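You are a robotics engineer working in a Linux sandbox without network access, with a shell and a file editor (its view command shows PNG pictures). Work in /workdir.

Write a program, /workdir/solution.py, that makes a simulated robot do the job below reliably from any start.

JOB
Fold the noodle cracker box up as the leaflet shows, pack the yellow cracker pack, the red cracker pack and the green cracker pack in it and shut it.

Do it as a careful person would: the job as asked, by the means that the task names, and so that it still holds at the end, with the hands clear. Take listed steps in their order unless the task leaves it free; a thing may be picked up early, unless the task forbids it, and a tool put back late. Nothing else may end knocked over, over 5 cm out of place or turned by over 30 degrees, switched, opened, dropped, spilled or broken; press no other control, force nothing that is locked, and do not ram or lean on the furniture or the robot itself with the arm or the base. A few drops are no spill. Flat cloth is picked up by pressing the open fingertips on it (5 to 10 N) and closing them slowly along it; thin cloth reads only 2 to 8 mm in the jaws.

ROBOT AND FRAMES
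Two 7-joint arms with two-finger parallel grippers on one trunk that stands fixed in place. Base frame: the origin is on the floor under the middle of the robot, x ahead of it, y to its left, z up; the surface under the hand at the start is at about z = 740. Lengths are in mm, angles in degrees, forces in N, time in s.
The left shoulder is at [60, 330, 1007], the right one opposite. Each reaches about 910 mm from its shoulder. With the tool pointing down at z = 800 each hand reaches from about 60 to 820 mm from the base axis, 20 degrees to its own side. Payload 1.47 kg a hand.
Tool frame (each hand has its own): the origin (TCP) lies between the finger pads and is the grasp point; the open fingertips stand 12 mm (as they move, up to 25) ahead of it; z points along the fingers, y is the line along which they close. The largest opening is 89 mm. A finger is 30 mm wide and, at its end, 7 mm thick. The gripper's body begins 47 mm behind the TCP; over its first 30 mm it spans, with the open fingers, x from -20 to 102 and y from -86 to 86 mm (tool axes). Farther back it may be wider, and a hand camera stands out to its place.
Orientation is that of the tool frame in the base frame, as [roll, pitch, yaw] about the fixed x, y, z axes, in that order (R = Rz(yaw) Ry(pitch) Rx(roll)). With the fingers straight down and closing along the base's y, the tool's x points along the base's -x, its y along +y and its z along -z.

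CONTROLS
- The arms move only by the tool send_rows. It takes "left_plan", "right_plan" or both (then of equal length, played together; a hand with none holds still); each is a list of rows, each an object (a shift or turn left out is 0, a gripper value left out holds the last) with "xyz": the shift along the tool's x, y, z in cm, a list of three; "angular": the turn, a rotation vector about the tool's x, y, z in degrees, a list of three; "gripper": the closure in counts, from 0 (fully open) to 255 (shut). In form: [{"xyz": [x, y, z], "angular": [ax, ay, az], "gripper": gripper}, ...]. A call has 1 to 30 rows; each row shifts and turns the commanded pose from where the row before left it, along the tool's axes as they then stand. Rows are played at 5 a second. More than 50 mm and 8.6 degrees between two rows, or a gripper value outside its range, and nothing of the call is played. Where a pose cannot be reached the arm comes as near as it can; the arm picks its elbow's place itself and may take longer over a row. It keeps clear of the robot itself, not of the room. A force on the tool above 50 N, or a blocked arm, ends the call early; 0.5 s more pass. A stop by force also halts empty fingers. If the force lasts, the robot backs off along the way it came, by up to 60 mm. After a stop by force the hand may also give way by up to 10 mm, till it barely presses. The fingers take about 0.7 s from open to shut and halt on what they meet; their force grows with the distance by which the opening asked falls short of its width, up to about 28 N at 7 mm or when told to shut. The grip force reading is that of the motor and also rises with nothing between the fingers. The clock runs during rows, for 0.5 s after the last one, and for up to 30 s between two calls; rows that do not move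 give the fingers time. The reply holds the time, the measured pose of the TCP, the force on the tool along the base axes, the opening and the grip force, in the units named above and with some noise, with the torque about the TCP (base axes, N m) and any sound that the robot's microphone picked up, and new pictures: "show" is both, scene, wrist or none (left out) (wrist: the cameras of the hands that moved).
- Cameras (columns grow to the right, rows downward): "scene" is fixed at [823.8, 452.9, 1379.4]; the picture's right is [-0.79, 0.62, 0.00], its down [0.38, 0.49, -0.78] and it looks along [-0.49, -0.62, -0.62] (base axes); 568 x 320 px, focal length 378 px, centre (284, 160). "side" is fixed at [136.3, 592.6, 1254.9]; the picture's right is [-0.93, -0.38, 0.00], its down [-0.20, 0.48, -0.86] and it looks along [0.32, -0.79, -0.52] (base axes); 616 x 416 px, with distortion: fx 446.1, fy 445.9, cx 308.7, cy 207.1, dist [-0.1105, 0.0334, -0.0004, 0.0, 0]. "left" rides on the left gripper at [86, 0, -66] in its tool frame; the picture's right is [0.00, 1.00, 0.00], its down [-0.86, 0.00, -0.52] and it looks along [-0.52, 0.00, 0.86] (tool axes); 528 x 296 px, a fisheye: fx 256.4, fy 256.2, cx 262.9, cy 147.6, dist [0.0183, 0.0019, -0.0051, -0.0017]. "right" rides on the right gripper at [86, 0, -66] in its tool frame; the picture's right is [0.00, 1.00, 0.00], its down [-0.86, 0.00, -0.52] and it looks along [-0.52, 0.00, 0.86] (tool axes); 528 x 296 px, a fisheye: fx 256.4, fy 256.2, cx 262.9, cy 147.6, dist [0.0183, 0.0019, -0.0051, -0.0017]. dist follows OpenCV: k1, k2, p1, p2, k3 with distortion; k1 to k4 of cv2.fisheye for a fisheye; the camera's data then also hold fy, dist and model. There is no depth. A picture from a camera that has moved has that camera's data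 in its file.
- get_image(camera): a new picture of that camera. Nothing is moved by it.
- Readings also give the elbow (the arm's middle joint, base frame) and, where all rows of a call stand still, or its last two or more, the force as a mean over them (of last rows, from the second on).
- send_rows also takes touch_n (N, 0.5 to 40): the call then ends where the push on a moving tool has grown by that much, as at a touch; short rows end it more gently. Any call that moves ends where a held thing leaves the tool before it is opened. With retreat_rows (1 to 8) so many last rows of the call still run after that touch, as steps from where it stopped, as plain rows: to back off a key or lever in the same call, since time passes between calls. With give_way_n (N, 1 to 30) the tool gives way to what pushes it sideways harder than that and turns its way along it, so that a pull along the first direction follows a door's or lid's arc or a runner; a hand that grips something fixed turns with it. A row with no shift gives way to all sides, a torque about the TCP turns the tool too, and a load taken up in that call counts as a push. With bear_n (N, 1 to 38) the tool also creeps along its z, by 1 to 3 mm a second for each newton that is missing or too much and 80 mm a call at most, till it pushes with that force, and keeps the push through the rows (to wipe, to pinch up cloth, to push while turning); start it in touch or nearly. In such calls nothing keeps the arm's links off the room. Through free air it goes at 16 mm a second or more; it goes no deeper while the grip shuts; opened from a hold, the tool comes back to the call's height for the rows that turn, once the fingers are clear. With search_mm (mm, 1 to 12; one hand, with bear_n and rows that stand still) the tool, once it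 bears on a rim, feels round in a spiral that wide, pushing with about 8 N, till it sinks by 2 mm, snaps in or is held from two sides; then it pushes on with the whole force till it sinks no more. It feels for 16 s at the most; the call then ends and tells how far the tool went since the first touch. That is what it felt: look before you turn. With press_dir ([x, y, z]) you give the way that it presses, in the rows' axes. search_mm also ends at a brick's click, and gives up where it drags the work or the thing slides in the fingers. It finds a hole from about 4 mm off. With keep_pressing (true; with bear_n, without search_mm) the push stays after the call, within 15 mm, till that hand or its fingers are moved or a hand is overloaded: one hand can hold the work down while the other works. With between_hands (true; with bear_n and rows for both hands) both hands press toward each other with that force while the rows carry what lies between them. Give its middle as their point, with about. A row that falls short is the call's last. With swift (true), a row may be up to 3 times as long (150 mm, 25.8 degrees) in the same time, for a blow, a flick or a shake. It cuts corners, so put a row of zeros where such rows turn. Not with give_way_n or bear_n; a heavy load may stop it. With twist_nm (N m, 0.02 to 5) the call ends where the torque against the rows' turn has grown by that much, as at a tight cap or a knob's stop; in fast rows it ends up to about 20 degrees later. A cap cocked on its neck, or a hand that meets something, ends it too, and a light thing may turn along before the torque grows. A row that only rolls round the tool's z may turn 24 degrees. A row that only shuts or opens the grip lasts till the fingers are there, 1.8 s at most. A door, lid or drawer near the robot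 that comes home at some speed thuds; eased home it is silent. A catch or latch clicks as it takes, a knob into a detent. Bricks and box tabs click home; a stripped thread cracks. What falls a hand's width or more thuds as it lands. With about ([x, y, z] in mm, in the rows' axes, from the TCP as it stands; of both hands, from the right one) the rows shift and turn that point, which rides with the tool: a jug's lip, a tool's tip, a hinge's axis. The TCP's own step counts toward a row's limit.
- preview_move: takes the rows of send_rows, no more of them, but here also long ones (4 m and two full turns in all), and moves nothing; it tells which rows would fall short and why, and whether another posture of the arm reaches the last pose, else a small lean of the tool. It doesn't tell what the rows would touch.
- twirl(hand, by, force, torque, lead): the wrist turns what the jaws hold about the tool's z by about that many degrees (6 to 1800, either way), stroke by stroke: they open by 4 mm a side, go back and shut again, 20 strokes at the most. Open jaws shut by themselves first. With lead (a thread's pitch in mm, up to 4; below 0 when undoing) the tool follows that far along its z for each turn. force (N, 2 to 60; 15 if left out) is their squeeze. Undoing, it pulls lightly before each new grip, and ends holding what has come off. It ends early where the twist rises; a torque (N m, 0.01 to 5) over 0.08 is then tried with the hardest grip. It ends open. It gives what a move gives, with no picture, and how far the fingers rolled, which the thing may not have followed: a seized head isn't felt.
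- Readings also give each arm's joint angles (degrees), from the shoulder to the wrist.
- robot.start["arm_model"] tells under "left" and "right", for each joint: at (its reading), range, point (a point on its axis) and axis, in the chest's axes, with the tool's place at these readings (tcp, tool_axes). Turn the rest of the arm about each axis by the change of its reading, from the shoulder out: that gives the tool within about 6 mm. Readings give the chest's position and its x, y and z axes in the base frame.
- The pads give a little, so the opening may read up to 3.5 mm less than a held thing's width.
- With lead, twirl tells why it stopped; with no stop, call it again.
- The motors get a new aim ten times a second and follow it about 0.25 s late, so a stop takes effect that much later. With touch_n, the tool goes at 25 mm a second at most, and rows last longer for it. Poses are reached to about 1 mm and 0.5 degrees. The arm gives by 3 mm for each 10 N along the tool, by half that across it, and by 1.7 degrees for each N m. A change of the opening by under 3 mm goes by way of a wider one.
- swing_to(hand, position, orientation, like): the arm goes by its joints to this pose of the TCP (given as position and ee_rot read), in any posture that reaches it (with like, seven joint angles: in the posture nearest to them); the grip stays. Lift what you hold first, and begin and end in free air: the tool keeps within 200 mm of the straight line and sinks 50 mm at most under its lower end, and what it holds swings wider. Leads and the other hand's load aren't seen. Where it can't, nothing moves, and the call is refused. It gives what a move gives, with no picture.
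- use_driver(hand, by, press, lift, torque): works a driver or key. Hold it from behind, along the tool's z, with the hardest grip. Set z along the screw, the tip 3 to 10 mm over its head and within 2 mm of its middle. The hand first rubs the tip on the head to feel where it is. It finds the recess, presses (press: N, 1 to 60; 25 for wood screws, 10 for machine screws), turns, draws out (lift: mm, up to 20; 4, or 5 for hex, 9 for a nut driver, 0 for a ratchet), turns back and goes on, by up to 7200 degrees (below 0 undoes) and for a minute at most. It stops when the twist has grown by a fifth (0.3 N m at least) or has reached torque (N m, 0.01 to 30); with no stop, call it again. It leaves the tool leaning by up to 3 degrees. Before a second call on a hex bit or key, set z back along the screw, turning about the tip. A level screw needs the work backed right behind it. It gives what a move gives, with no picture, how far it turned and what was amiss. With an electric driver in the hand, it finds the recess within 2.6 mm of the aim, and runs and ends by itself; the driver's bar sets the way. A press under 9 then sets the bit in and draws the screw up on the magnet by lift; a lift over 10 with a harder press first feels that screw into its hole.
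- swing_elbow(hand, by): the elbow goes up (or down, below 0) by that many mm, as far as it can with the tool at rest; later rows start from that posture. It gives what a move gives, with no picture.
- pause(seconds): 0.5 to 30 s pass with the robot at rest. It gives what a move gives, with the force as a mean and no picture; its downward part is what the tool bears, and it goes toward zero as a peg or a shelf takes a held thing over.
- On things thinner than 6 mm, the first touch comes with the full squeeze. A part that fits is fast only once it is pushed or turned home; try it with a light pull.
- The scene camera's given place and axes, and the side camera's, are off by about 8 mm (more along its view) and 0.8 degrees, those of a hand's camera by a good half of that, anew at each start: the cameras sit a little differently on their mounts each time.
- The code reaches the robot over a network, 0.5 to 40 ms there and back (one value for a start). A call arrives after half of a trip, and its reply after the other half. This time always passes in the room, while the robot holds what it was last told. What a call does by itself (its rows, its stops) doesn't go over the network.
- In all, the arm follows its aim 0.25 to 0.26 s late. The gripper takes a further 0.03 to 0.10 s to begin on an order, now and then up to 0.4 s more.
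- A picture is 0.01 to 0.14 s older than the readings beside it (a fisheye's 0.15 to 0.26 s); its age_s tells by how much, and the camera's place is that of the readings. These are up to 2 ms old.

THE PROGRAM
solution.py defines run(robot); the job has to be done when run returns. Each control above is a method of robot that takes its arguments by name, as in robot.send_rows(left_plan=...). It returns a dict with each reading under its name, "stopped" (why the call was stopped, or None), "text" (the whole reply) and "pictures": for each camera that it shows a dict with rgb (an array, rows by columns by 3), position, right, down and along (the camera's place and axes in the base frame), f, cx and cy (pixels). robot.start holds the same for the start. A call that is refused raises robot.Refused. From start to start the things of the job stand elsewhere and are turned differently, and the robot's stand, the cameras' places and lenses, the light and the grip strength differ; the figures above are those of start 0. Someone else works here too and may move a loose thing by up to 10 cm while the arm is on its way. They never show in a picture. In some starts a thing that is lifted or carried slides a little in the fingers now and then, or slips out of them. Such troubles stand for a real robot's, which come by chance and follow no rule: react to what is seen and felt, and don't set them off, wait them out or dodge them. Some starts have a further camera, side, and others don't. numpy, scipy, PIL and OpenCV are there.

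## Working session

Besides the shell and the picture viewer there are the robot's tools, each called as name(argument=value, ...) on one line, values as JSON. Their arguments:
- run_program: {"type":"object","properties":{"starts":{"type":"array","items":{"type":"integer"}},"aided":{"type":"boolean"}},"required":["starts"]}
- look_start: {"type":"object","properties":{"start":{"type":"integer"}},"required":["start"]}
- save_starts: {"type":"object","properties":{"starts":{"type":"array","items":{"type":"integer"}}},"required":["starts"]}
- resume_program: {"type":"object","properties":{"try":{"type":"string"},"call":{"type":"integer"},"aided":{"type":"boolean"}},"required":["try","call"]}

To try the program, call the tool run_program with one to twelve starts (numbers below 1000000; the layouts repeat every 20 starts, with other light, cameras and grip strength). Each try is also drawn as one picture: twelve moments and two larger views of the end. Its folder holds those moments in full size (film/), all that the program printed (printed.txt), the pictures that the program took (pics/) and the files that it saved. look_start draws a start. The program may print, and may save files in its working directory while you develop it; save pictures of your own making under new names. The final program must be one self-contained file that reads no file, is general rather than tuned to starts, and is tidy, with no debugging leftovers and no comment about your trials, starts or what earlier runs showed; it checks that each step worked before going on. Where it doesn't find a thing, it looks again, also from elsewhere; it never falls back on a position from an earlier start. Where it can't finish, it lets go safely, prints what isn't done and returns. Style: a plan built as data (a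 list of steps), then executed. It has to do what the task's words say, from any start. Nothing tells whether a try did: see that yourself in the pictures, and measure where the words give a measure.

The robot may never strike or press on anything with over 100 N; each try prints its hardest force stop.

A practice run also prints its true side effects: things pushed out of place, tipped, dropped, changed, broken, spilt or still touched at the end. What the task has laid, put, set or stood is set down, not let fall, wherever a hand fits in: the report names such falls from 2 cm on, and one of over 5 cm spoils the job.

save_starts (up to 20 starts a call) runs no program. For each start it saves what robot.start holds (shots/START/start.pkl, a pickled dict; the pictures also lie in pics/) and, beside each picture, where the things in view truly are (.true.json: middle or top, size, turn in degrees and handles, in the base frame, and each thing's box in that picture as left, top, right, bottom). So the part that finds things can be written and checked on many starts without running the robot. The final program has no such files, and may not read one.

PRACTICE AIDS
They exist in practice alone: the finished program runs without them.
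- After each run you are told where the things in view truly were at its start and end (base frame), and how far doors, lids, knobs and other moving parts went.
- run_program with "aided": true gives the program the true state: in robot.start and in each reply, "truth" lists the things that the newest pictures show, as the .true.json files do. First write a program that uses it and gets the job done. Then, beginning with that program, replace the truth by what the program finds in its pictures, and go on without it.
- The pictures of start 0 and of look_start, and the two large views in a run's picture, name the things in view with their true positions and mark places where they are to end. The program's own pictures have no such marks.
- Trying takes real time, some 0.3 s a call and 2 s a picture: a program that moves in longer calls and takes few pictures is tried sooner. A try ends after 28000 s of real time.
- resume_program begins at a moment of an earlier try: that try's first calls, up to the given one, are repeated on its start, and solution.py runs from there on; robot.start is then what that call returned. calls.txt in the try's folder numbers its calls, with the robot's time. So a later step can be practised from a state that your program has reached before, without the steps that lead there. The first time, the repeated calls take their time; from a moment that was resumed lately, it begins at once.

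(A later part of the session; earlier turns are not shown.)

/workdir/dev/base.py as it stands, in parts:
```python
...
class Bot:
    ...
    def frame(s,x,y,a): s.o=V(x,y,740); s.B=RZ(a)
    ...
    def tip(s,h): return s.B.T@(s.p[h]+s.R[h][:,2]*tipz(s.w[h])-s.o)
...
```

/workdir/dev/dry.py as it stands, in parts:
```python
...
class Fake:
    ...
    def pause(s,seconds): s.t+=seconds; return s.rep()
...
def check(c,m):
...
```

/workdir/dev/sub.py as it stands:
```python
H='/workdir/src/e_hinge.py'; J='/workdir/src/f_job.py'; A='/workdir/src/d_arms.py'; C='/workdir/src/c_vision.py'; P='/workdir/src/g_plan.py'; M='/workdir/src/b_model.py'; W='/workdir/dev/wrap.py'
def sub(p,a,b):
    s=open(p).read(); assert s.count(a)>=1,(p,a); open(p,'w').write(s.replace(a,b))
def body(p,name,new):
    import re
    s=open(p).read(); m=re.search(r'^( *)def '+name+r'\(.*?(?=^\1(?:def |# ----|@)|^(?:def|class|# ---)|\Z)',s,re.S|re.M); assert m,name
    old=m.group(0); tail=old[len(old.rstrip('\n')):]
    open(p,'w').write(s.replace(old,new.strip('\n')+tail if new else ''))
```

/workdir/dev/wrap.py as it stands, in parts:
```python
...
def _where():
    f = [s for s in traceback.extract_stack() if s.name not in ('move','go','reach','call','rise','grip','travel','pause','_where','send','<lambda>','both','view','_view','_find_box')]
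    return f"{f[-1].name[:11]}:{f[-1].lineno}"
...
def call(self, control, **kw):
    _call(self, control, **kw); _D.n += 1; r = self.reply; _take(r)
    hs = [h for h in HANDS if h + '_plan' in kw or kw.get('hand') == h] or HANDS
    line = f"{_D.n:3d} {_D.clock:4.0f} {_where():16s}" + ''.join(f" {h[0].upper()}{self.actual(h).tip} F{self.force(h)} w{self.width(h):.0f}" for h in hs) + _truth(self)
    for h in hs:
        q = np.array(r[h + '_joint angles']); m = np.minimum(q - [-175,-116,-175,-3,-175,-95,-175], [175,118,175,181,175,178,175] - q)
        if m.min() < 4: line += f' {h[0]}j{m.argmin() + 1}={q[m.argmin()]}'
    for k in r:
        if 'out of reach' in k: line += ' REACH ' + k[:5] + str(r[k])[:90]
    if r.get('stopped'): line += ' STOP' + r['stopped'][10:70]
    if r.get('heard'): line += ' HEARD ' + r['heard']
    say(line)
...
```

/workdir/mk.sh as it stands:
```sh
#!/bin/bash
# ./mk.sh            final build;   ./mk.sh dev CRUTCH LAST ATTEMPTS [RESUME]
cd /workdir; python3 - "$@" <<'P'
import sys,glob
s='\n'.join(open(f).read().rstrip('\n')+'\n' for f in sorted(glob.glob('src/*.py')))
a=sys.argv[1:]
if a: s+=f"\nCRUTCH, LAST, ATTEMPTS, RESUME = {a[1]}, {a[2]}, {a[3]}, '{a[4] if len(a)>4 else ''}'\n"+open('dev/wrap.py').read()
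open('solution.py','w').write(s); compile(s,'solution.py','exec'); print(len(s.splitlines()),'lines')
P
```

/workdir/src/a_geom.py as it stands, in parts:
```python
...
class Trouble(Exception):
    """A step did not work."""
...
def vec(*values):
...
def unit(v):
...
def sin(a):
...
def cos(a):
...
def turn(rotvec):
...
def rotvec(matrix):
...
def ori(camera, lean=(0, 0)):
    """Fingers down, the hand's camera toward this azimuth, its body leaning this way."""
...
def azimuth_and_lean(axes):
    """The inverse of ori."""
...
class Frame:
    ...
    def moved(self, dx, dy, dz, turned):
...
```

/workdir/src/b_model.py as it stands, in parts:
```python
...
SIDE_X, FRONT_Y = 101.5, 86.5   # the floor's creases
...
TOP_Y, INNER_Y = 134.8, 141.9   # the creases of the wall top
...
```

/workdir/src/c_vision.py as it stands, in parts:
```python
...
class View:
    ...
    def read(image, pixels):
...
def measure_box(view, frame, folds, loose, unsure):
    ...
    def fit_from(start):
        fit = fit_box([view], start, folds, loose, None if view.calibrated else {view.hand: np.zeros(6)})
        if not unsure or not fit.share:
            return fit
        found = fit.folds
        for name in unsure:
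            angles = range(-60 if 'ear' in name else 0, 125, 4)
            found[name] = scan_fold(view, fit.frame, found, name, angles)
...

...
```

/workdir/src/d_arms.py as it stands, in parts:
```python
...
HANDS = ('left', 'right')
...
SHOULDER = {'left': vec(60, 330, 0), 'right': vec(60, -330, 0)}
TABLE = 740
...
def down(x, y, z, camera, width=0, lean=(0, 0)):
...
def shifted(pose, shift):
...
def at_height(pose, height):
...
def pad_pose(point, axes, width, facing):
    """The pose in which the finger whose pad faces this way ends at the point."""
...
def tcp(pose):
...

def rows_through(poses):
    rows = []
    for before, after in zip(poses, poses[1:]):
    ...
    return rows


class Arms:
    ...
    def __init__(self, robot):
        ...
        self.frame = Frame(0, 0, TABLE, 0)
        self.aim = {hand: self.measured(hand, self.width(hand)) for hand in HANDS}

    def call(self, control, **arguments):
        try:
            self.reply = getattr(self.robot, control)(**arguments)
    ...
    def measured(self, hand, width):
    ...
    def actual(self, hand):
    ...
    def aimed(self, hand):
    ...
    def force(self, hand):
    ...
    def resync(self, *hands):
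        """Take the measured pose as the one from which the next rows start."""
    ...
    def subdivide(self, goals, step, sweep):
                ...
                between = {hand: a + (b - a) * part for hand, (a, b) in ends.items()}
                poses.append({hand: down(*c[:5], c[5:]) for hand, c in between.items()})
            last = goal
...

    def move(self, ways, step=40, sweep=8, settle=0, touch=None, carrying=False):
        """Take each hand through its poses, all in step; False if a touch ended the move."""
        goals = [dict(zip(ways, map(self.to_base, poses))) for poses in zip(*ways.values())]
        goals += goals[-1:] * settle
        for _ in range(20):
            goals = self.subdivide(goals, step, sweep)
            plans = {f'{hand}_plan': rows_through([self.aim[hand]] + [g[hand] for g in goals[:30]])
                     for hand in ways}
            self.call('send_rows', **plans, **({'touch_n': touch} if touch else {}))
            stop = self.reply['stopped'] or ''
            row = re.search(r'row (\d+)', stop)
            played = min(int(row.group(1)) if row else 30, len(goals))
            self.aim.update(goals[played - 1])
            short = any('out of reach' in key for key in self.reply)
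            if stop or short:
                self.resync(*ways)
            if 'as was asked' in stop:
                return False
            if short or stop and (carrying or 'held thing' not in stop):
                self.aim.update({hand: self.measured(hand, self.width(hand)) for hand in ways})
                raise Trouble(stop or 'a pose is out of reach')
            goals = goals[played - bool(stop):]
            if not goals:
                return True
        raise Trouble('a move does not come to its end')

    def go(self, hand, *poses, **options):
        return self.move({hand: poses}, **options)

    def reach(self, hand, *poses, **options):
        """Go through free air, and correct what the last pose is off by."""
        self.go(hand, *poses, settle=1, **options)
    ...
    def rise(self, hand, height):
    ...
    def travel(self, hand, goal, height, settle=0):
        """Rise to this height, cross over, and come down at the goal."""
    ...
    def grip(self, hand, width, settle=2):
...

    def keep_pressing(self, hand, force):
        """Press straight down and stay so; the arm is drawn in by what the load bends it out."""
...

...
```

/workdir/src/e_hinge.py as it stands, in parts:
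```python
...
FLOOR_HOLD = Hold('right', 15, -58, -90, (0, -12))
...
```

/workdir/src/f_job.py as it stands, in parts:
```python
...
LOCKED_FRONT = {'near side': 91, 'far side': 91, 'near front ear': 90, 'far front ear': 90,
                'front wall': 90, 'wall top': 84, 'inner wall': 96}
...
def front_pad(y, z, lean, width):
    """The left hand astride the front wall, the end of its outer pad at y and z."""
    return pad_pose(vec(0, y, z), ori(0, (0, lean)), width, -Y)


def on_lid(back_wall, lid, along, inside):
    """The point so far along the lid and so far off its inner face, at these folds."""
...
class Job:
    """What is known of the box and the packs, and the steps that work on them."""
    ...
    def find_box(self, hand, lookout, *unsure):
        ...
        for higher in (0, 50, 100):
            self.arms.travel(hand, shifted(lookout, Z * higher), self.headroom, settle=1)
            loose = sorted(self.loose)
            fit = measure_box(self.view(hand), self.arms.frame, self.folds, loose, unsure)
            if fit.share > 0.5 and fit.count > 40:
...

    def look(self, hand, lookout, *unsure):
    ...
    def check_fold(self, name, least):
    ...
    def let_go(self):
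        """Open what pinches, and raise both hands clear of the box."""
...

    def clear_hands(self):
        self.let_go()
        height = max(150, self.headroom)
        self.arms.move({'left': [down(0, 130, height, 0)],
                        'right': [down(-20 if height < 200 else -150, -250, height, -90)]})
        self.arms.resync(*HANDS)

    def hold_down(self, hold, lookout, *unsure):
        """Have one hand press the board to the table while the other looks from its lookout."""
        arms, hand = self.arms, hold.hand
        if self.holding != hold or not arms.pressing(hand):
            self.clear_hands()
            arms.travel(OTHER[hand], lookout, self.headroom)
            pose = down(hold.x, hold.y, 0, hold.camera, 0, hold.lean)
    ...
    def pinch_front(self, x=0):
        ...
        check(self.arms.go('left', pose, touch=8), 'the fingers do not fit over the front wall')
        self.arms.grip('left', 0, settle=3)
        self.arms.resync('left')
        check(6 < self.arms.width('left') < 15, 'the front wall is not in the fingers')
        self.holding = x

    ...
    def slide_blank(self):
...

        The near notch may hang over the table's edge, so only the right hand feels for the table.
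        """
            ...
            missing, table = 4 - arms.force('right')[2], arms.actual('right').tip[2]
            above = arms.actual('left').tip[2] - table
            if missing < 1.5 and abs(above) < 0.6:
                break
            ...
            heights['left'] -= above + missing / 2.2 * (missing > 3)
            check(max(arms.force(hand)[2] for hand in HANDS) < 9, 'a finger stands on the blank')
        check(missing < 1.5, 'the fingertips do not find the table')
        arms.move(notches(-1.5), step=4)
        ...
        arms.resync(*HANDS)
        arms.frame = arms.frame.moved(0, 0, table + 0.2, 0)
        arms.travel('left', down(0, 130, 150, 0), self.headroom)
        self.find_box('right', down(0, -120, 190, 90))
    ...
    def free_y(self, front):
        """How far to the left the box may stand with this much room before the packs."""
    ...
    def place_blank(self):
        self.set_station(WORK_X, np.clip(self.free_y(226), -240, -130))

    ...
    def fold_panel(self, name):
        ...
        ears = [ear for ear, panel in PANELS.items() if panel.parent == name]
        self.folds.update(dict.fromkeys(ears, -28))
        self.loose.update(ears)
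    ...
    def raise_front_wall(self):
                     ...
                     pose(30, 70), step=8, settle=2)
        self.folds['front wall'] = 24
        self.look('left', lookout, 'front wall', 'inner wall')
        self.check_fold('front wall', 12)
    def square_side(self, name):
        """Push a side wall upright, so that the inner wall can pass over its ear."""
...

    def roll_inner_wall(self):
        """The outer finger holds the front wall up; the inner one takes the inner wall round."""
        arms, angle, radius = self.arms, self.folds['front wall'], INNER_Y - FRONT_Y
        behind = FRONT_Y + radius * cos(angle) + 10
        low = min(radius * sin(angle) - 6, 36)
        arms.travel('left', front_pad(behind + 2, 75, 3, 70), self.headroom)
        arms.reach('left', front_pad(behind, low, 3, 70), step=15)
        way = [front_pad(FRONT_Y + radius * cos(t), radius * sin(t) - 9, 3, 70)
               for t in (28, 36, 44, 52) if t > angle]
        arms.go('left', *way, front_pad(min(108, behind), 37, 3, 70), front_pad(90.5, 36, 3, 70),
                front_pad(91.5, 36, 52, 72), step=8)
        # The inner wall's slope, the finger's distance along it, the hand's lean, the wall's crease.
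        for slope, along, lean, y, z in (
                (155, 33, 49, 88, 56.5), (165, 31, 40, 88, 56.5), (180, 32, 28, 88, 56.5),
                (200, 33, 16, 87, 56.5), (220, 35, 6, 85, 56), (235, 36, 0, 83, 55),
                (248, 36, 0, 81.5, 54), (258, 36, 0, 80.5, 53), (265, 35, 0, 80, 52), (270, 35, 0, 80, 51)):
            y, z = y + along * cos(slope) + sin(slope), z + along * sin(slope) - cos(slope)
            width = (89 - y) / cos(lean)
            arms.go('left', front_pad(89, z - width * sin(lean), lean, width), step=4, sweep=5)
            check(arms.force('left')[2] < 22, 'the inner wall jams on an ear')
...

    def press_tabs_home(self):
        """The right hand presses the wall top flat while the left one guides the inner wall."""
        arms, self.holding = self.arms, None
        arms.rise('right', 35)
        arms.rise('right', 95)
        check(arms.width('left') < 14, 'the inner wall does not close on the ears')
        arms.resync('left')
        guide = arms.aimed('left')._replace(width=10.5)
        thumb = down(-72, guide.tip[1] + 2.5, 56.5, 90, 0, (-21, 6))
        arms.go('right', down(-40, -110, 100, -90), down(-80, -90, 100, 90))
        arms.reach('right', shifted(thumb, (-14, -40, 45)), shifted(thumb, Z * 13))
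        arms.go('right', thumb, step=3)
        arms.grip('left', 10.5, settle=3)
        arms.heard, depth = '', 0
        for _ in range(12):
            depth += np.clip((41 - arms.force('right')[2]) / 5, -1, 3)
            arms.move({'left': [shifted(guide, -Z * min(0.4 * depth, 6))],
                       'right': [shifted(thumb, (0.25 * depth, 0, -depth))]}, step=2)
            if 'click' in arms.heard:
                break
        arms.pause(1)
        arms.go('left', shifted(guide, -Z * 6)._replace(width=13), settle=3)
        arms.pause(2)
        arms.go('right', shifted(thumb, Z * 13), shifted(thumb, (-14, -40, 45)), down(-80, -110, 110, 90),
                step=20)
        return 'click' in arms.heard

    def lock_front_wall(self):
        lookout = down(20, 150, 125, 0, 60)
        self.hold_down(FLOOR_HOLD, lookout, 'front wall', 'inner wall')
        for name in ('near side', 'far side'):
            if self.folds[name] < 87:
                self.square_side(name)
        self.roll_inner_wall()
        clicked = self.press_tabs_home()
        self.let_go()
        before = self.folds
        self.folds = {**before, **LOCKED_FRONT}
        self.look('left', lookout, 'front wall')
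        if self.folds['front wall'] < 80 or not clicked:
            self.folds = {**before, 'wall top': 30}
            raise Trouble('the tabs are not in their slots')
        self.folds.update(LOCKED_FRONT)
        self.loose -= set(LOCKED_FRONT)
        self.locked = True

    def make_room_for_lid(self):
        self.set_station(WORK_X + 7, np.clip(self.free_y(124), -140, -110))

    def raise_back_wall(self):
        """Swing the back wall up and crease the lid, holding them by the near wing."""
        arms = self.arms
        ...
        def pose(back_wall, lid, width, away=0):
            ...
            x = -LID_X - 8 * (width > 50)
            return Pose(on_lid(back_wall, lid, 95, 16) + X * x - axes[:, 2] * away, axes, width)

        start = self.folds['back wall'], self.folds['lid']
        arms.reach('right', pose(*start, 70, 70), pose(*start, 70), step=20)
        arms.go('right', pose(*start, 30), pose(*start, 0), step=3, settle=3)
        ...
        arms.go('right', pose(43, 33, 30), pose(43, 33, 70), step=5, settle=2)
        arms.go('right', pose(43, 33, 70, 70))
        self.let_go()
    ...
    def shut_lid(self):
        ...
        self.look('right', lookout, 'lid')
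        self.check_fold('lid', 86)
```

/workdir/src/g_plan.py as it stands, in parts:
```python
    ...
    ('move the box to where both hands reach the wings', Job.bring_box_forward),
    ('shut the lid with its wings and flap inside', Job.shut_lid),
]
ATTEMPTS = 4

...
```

```bash
cd /workdir && cat > /tmp/ed.py <<'E'
exec(open('/workdir/dev/sub.py').read())
# ---- arms
body(A,'rows_through','''
def stretched(hand, pose):
    """The pose, leaned where a raised hand would swing the upper arm out behind the shoulder."""
    least = np.interp(pose.tip[2] - TABLE, (45, 60, 100, 180, 240), (150, 228, 260, 290, 300))
    wrist = (pose.tip - pose.axes[:, 2] * 270 - SHOULDER[hand]) * (1, 1, 0)
    lean = np.degrees(max(least - np.linalg.norm(wrist), 0) / 270)
    return pose._replace(axes=turn(np.cross(Z, unit(wrist)) * lean) @ pose.axes)


def rows_through(poses, asked):
    """Rows from pose to pose, and the opening last asked for.

    The opening changes in steps, since a small change would go by way of a wider one.
    """
    rows = []
    for before, after in zip(poses, poses[1:]):
        rows.append({'xyz': (before.axes.T @ (tcp(after) - tcp(before)) / 10).tolist(),
                     'angular': rotvec(before.axes.T @ after.axes).tolist()})
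        if abs(after.width - asked) > 3.2 and not 0.01 < abs(after.width - poses[-1].width) <= 3.2:
            asked = after.width
            rows[-1]['gripper'] = int(np.clip(round((88.7 - asked) / 0.348), 0, 255))
    return rows, asked
''')
sub(A,"""        self.aim = {hand: self.measured(hand, self.width(hand)) for hand in HANDS}

""","""        self.aim = {hand: self.measured(hand, self.width(hand)) for hand in HANDS}
        self.asked = dict.fromkeys(HANDS, np.inf)

""")
sub(A,"""                poses.append({hand: down(*c[:5], c[5:]) for hand, c in between.items()})""",
"""                poses.append({hand: down(*c[:5], c[5:]) for hand, c in between.items()})""")
body(A,'move','''
    def move(self, ways, step=40, sweep=8, settle=0, touch=None, carrying=False):
        """Take each hand through its poses, all in step; False if a touch ended the move."""
        goals = [dict(zip(ways, map(self.to_base, poses))) for poses in zip(*ways.values())]
        goals += goals[-1:] * settle
        for _ in range(20):
            for _ in range(2):
                goals = self.subdivide([{hand: stretched(hand, goal[hand]) for hand in ways}
                                        for goal in goals], step, sweep)
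            plans = {}
            for hand in ways:
                plans[f'{hand}_plan'], self.asked[hand] = rows_through(
                    [self.aim[hand]] + [goal[hand] for goal in goals[:30]], self.asked[hand])
            self.call('send_rows', **plans, **({'touch_n': touch} if touch else {}))
            stop = self.reply['stopped'] or ''
            row = re.search(r'row (\\d+)', stop)
            played = min(int(row.group(1)) if row else 30, len(goals))
            self.aim.update(goals[played - 1])
            short = any('out of reach' in key for key in self.reply)
            if stop or short:
                self.resync(*ways)
                self.asked.update(dict.fromkeys(ways, np.inf))
            if 'as was asked' in stop:
                return False
            if short or stop and (carrying or 'held thing' not in stop):
                raise Trouble(stop or 'a pose is out of reach')
            goals = goals[played - bool(stop):]
            if not goals:
                return True
        raise Trouble('a move does not come to its end')
''')
sub(A,'''    def keep_pressing(self, hand, force):''','''    def raise_elbow(self, hand):
        """Bring an elbow that has drifted sideways back over its arm, away from the walls."""
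        if abs(self.reply[f'{hand}_joint angles'][2]) > 20:
            self.call('swing_elbow', hand=hand, by=300)
            self.resync(hand)

    def keep_pressing(self, hand, force):''')
# ---- job
sub(J,'''    return pad_pose(vec(0, y, z), ori(0, (0, lean)), width, -Y)''','''    return pad_pose(vec(40, y, z), ori(0, (0, lean)), width, -Y)''')
sub(J,'''            self.arms.travel(hand, shifted(lookout, Z * higher), self.headroom, settle=1)
''','''            self.arms.travel(hand, shifted(lookout, Z * higher), self.headroom, settle=1)
            self.arms.raise_elbow(hand)
''')
body(J,'clear_hands','''
    def clear_hands(self):
        """Take the hands apart, and only then turn them."""
        self.let_go()
        ways = {}
        for hand, x, y, camera in (('left', 0, 130, 0), ('right', -20, -220, -90)):
            cameras = azimuth_and_lean(self.arms.aimed(hand).axes)[0], camera
            ways[hand] = [down(x, y, max(150, self.headroom), c) for c in cameras]
        self.arms.move(ways)
        for hand in HANDS:
            self.arms.resync(hand)
            self.arms.raise_elbow(hand)
''')
sub(J,'''        self.arms.grip('left', 0, settle=3)
        self.arms.resync('left')
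        check(6 < self.arms.width('left') < 15,''','''        self.arms.grip('left', 6.5, settle=3)
        self.arms.resync('left')
        check(7.3 < self.arms.width('left') < 15,''')
sub(J,'''        The near notch may hang over the table's edge, so only the right hand feels for the table.''',
'''        The right hand feels for the table.  The left one hovers: its notch may lie beyond the edge.''')
sub(J,'''            above = arms.actual('left').tip[2] - table
''','''            above = arms.actual('left').tip[2] - table - 0.6 - max(arms.force('left')[2] - 1, 0) / 2.2
''')
sub(J,'''for hand in HANDS) < 9, 'a finger stands on the blank')
        check(missing < 1.5, 'the fingertips do not find the table')''','''for hand in HANDS) < 14, 'a finger stands on the blank')
        check(missing < 1.5 and abs(table) < 2, 'the fingertips do not find the table')''')
sub(J,'''        arms.frame = arms.frame.moved(0, 0, table + 0.2, 0)
''','')
sub(J,'dict.fromkeys(ears, -28)','dict.fromkeys(ears, -37)')
sub(J,'''        self.folds['front wall'] = 24
        self.look('left', lookout, 'front wall', 'inner wall')''','''        self.folds.update({'front wall': 24, 'inner wall': 67})
        self.look('left', lookout, 'front wall')''')
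body(J,'roll_inner_wall','''
    def roll_inner_wall(self):
        """The outer finger holds the front wall up; the inner one takes the inner wall round."""
        arms, angle, radius = self.arms, self.folds['front wall'], INNER_Y - FRONT_Y
        behind = FRONT_Y + radius * cos(angle) + 10
        low = min(radius * sin(angle) - 6, 36)
        arms.travel('left', front_pad(behind + 2, 75, 3, 70), self.headroom)
        arms.reach('left', front_pad(behind, low, 3, 70), step=15)
        way = [front_pad(FRONT_Y + radius * cos(t), radius * sin(t) - 9, 3, 70)
               for t in (28, 36, 44, 52) if t > angle]
        arms.go('left', *way, front_pad(min(108, behind), 37, 3, 70), front_pad(90.5, 36, 3, 70),
                front_pad(91.5, 36, 52, 70), step=8)
        for height, lean, width in ((36.3, 49, 46.5), (39.4, 40, 40.8), (39.9, 28, 37.5), (36.7, 16, 34.2),
                                    (31, 6, 30.9), (26, 0, 27.5), (21, 0, 22), (18, 0, 17), (17, 0, 13.4)):
            arms.go('left', front_pad(89, height, lean, width), step=4, sweep=5)
            check(arms.force('left')[2] < 22, 'the inner wall jams on an ear')
        arms.go('left', front_pad(89, 16, 0, 10), front_pad(83, 16, 0, 0), settle=3)
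        check(arms.width('left') < 14, 'the inner wall does not close on the ears')
''')
body(J,'press_tabs_home','''
    def press_tabs_home(self):
        """The right hand presses the wall top flat while the left one guides the inner wall."""
        arms, self.holding = self.arms, None
        arms.rise('right', 35)
        arms.rise('right', 95)
        arms.resync('left')
        guide = arms.aimed('left')
        thumb = down(-66, guide.tip[1] + 2.5, 56.5, 90, 0, (-18, 6))
        arms.go('right', down(-40, -110, 100, -90), down(-80, -90, 100, 90))
        arms.reach('right', shifted(thumb, (-14, -40, 45)), shifted(thumb, Z * 13))
        arms.go('right', thumb, step=3)
        arms.heard, depth = '', 0

        def press(width):
            nonlocal depth
            depth += np.clip((42 - np.linalg.norm(arms.force('right'))) / 5, -1, 3)
            arms.move({'left': [shifted(guide, -Z * min(0.8 * depth, 9))._replace(width=width)],
                       'right': [shifted(thumb, vec(-0.2, -0.3, -1) * depth)]}, step=2, settle=1)

        for width in [7.5] * 8 + [0] * 3 + [7.5] * 2:
            press(width)
            if 'click' in arms.heard:
                break
        for _ in range(3):
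            press(13)
        arms.pause(2)
        arms.go('right', shifted(thumb, Z * 13), shifted(thumb, (-14, -40, 45)), down(-80, -110, 110, 90),
                step=20)
        return 'click' in arms.heard
''')
body(J,'lock_front_wall','''
    def lock_front_wall(self):
        lookout = down(20, 150, 125, 0, 60)
        self.hold_down(FLOOR_HOLD, lookout, 'front wall')
        for name in ('near side', 'far side'):
            if self.folds[name] < 87:
                self.square_side(name)
        unlocked = {**self.folds, 'front wall': 52, 'wall top': 39, 'inner wall': 80}
        try:
            self.roll_inner_wall()
            clicked = self.press_tabs_home()
            self.let_go()
            self.folds.update(LOCKED_FRONT)
            self.loose -= set(LOCKED_FRONT)
            self.look('left', lookout, 'front wall')
            check(self.folds['front wall'] > (70 if clicked else 78), 'the tabs are not in their slots')
        except Trouble:
            self.folds = unlocked
            self.loose.update(LOCKED_FRONT)
            raise
        self.folds.update(LOCKED_FRONT)
        self.loose -= set(LOCKED_FRONT)
        self.locked = True
''')
sub(J,"np.clip(self.free_y(124), -140, -110)","np.clip(self.free_y(124), -140, -50)")
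sub(J,"np.clip(self.free_y(226), -240, -130)","np.clip(self.free_y(226), -240, -100)")
sub(J,"on_lid(back_wall, lid, 95, 16)","on_lid(back_wall, lid, 75, 16)")
sub(J,"pose(*start, 70, 70), pose(*start, 70), step=20","pose(*start, 70, 50), pose(*start, 70), step=20")
sub(J,"pose(43, 33, 70, 70)","pose(43, 33, 70, 50)")
sub(J,'''        self.check_fold('lid', 86)
''','''        self.check_fold('lid', 86)

    def firm_front_wall(self):
        """Press the wall top flat once more, since the fingers have held the box by it."""
        pose = down(0, FRONT_Y - 1, 57, 180)
        self.clear_hands()
        self.arms.travel('right', at_height(pose, 75), self.headroom)
        self.arms.reach('right', pose, step=10)
        self.arms.keep_pressing('right', 28)
        self.arms.pause(2)
        self.let_go()
        self.look('right', down(-90, 10, 170, 180), 'lid')
        self.check_fold('lid', 86)
''')
sub(P,"""Job.shut_lid),
""","""Job.shut_lid),
    ('press the front wall firm', Job.firm_front_wall),
""")
sub(C,"angles = range(-60 if 'ear' in name else 0, 125, 4)","angles = range(-60 if 'ear' in name else 0, 93 if name == 'front wall' else 125, 4)")
# ---- wrap
sub(W,"""    for k in r:
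        if 'out of reach'""","""        if abs(q[2]) > 35 or q[1] < -44: line += f' {h[0]}q{q[:3].round().astype(int)}'
    for k in r:
        if 'out of reach'""")
sub(W,"'_view','_find_box')","'_view','_find_box','press')")
E
python3 /tmp/ed.py && ./mk.sh dev 1 99 2 && sed -i 's/^def pry(s): _pry(s); J.append(.pry.)/def pry(s): _pry(s); return 15/; s/h+._wrist_force.:\[0,0,10\]}/h+"_wrist_force":[0,0,4], h+"_joint angles":[0]*7}/' dev/dry.py && for s in 2 8 18; do python3 dev/dry.py $s 2>&1 | grep -v '(check)' | tail -15; done
```

```text
1653 lines
   IK find the blank and the packs left [ 472.  354. 1048.] err 0.0 [ -3. -13.   0. 117.   0.  76. 177.]
   IK crease the near wing right [ 299. -264.  764.] err 0.0 [ 15. -16.   0. 177.  -3.  15. 103.]
   close crease the near wing 136
   41s crease the near wing {'right': (153, 361)}
   close crease the flap 136
   47s shut the lid with its wings and flap inside {'left': (362, 636)}
   close press the front wall firm 134
2 time 695 calls 430 pics 71
   IK find the blank and the packs left [ 496.  348. 1048.] err 0.0 [ -2.  -8.   0. 113.   0.  76. 178.]
   IK crease the near wing right [ 299. -274.  786.] err 0.0 [ 13. -25.   0. 178.  -2.  23. 100.]
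   close crease the near wing 136
   41s crease the near wing {'right': (150, 359)}
   close crease the flap 136
   IK pack the red pack left [255. 237. 815.] err 0.0 [ 25. -39.   0. 178.   0.  42. -53.]
   26s pack the red pack {'left': (140, 500)}
   47s shut the lid with its wings and flap inside {'left': (362, 636)}
   close press the front wall firm 134
8 time 693 calls 430 pics 71
   close fold up the near side 131
   IK fold up the near side right [ 259. -213.  786.] err 0.0 [ 31. -29.   0. 180.  -5.  25. 120.]
   44s fold up the near side {'right': (138, 312)}
   close fold up the far side 131
   49s fold up the far side {'left': (486, 631)}
   IK turn in the near back ear right [ 258. -222.  774.] err 0.0 [ 29. -25.   0. 180.  -3.  22.  77.]
   24s turn in the near back ear {'right': (138, 299)}
   IK crease the near wing right [ 299. -347.  786.] err 0.0 [ -4. -27.   0. 179.   2.  24.  79.]
   close crease the near wing 136
   41s crease the near wing {'right': (144, 355)}
   close crease the flap 136
   47s shut the lid with its wings and flap inside {'left': (362, 636)}
   close press the front wall firm 134
18 time 696 calls 430 pics 71
```

```bash
cd /workdir && cat > /tmp/ed.py <<'E'
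exec(open('/workdir/dev/sub.py').read())
sub(A,"(150, 228, 260, 290, 300)","(212, 228, 260, 290, 300)")
body(J,'firm_front_wall','''
    def firm_front_wall(self):
        """Press the wall top flat once more, since the fingers have held the box by it."""
        pose = down(0, FRONT_Y - 1, 57, 0)
        self.clear_hands()
        self.arms.reach('left', at_height(pose, 110), pose, step=20)
        self.arms.keep_pressing('left', 28)
        self.arms.pause(2)
        self.clear_hands()
        self.look('right', down(-90, 10, 170, 180), 'lid')
        self.check_fold('lid', 86)
''')
E
python3 /tmp/ed.py && ./mk.sh dev 1 99 2
```

```text
1652 lines
```

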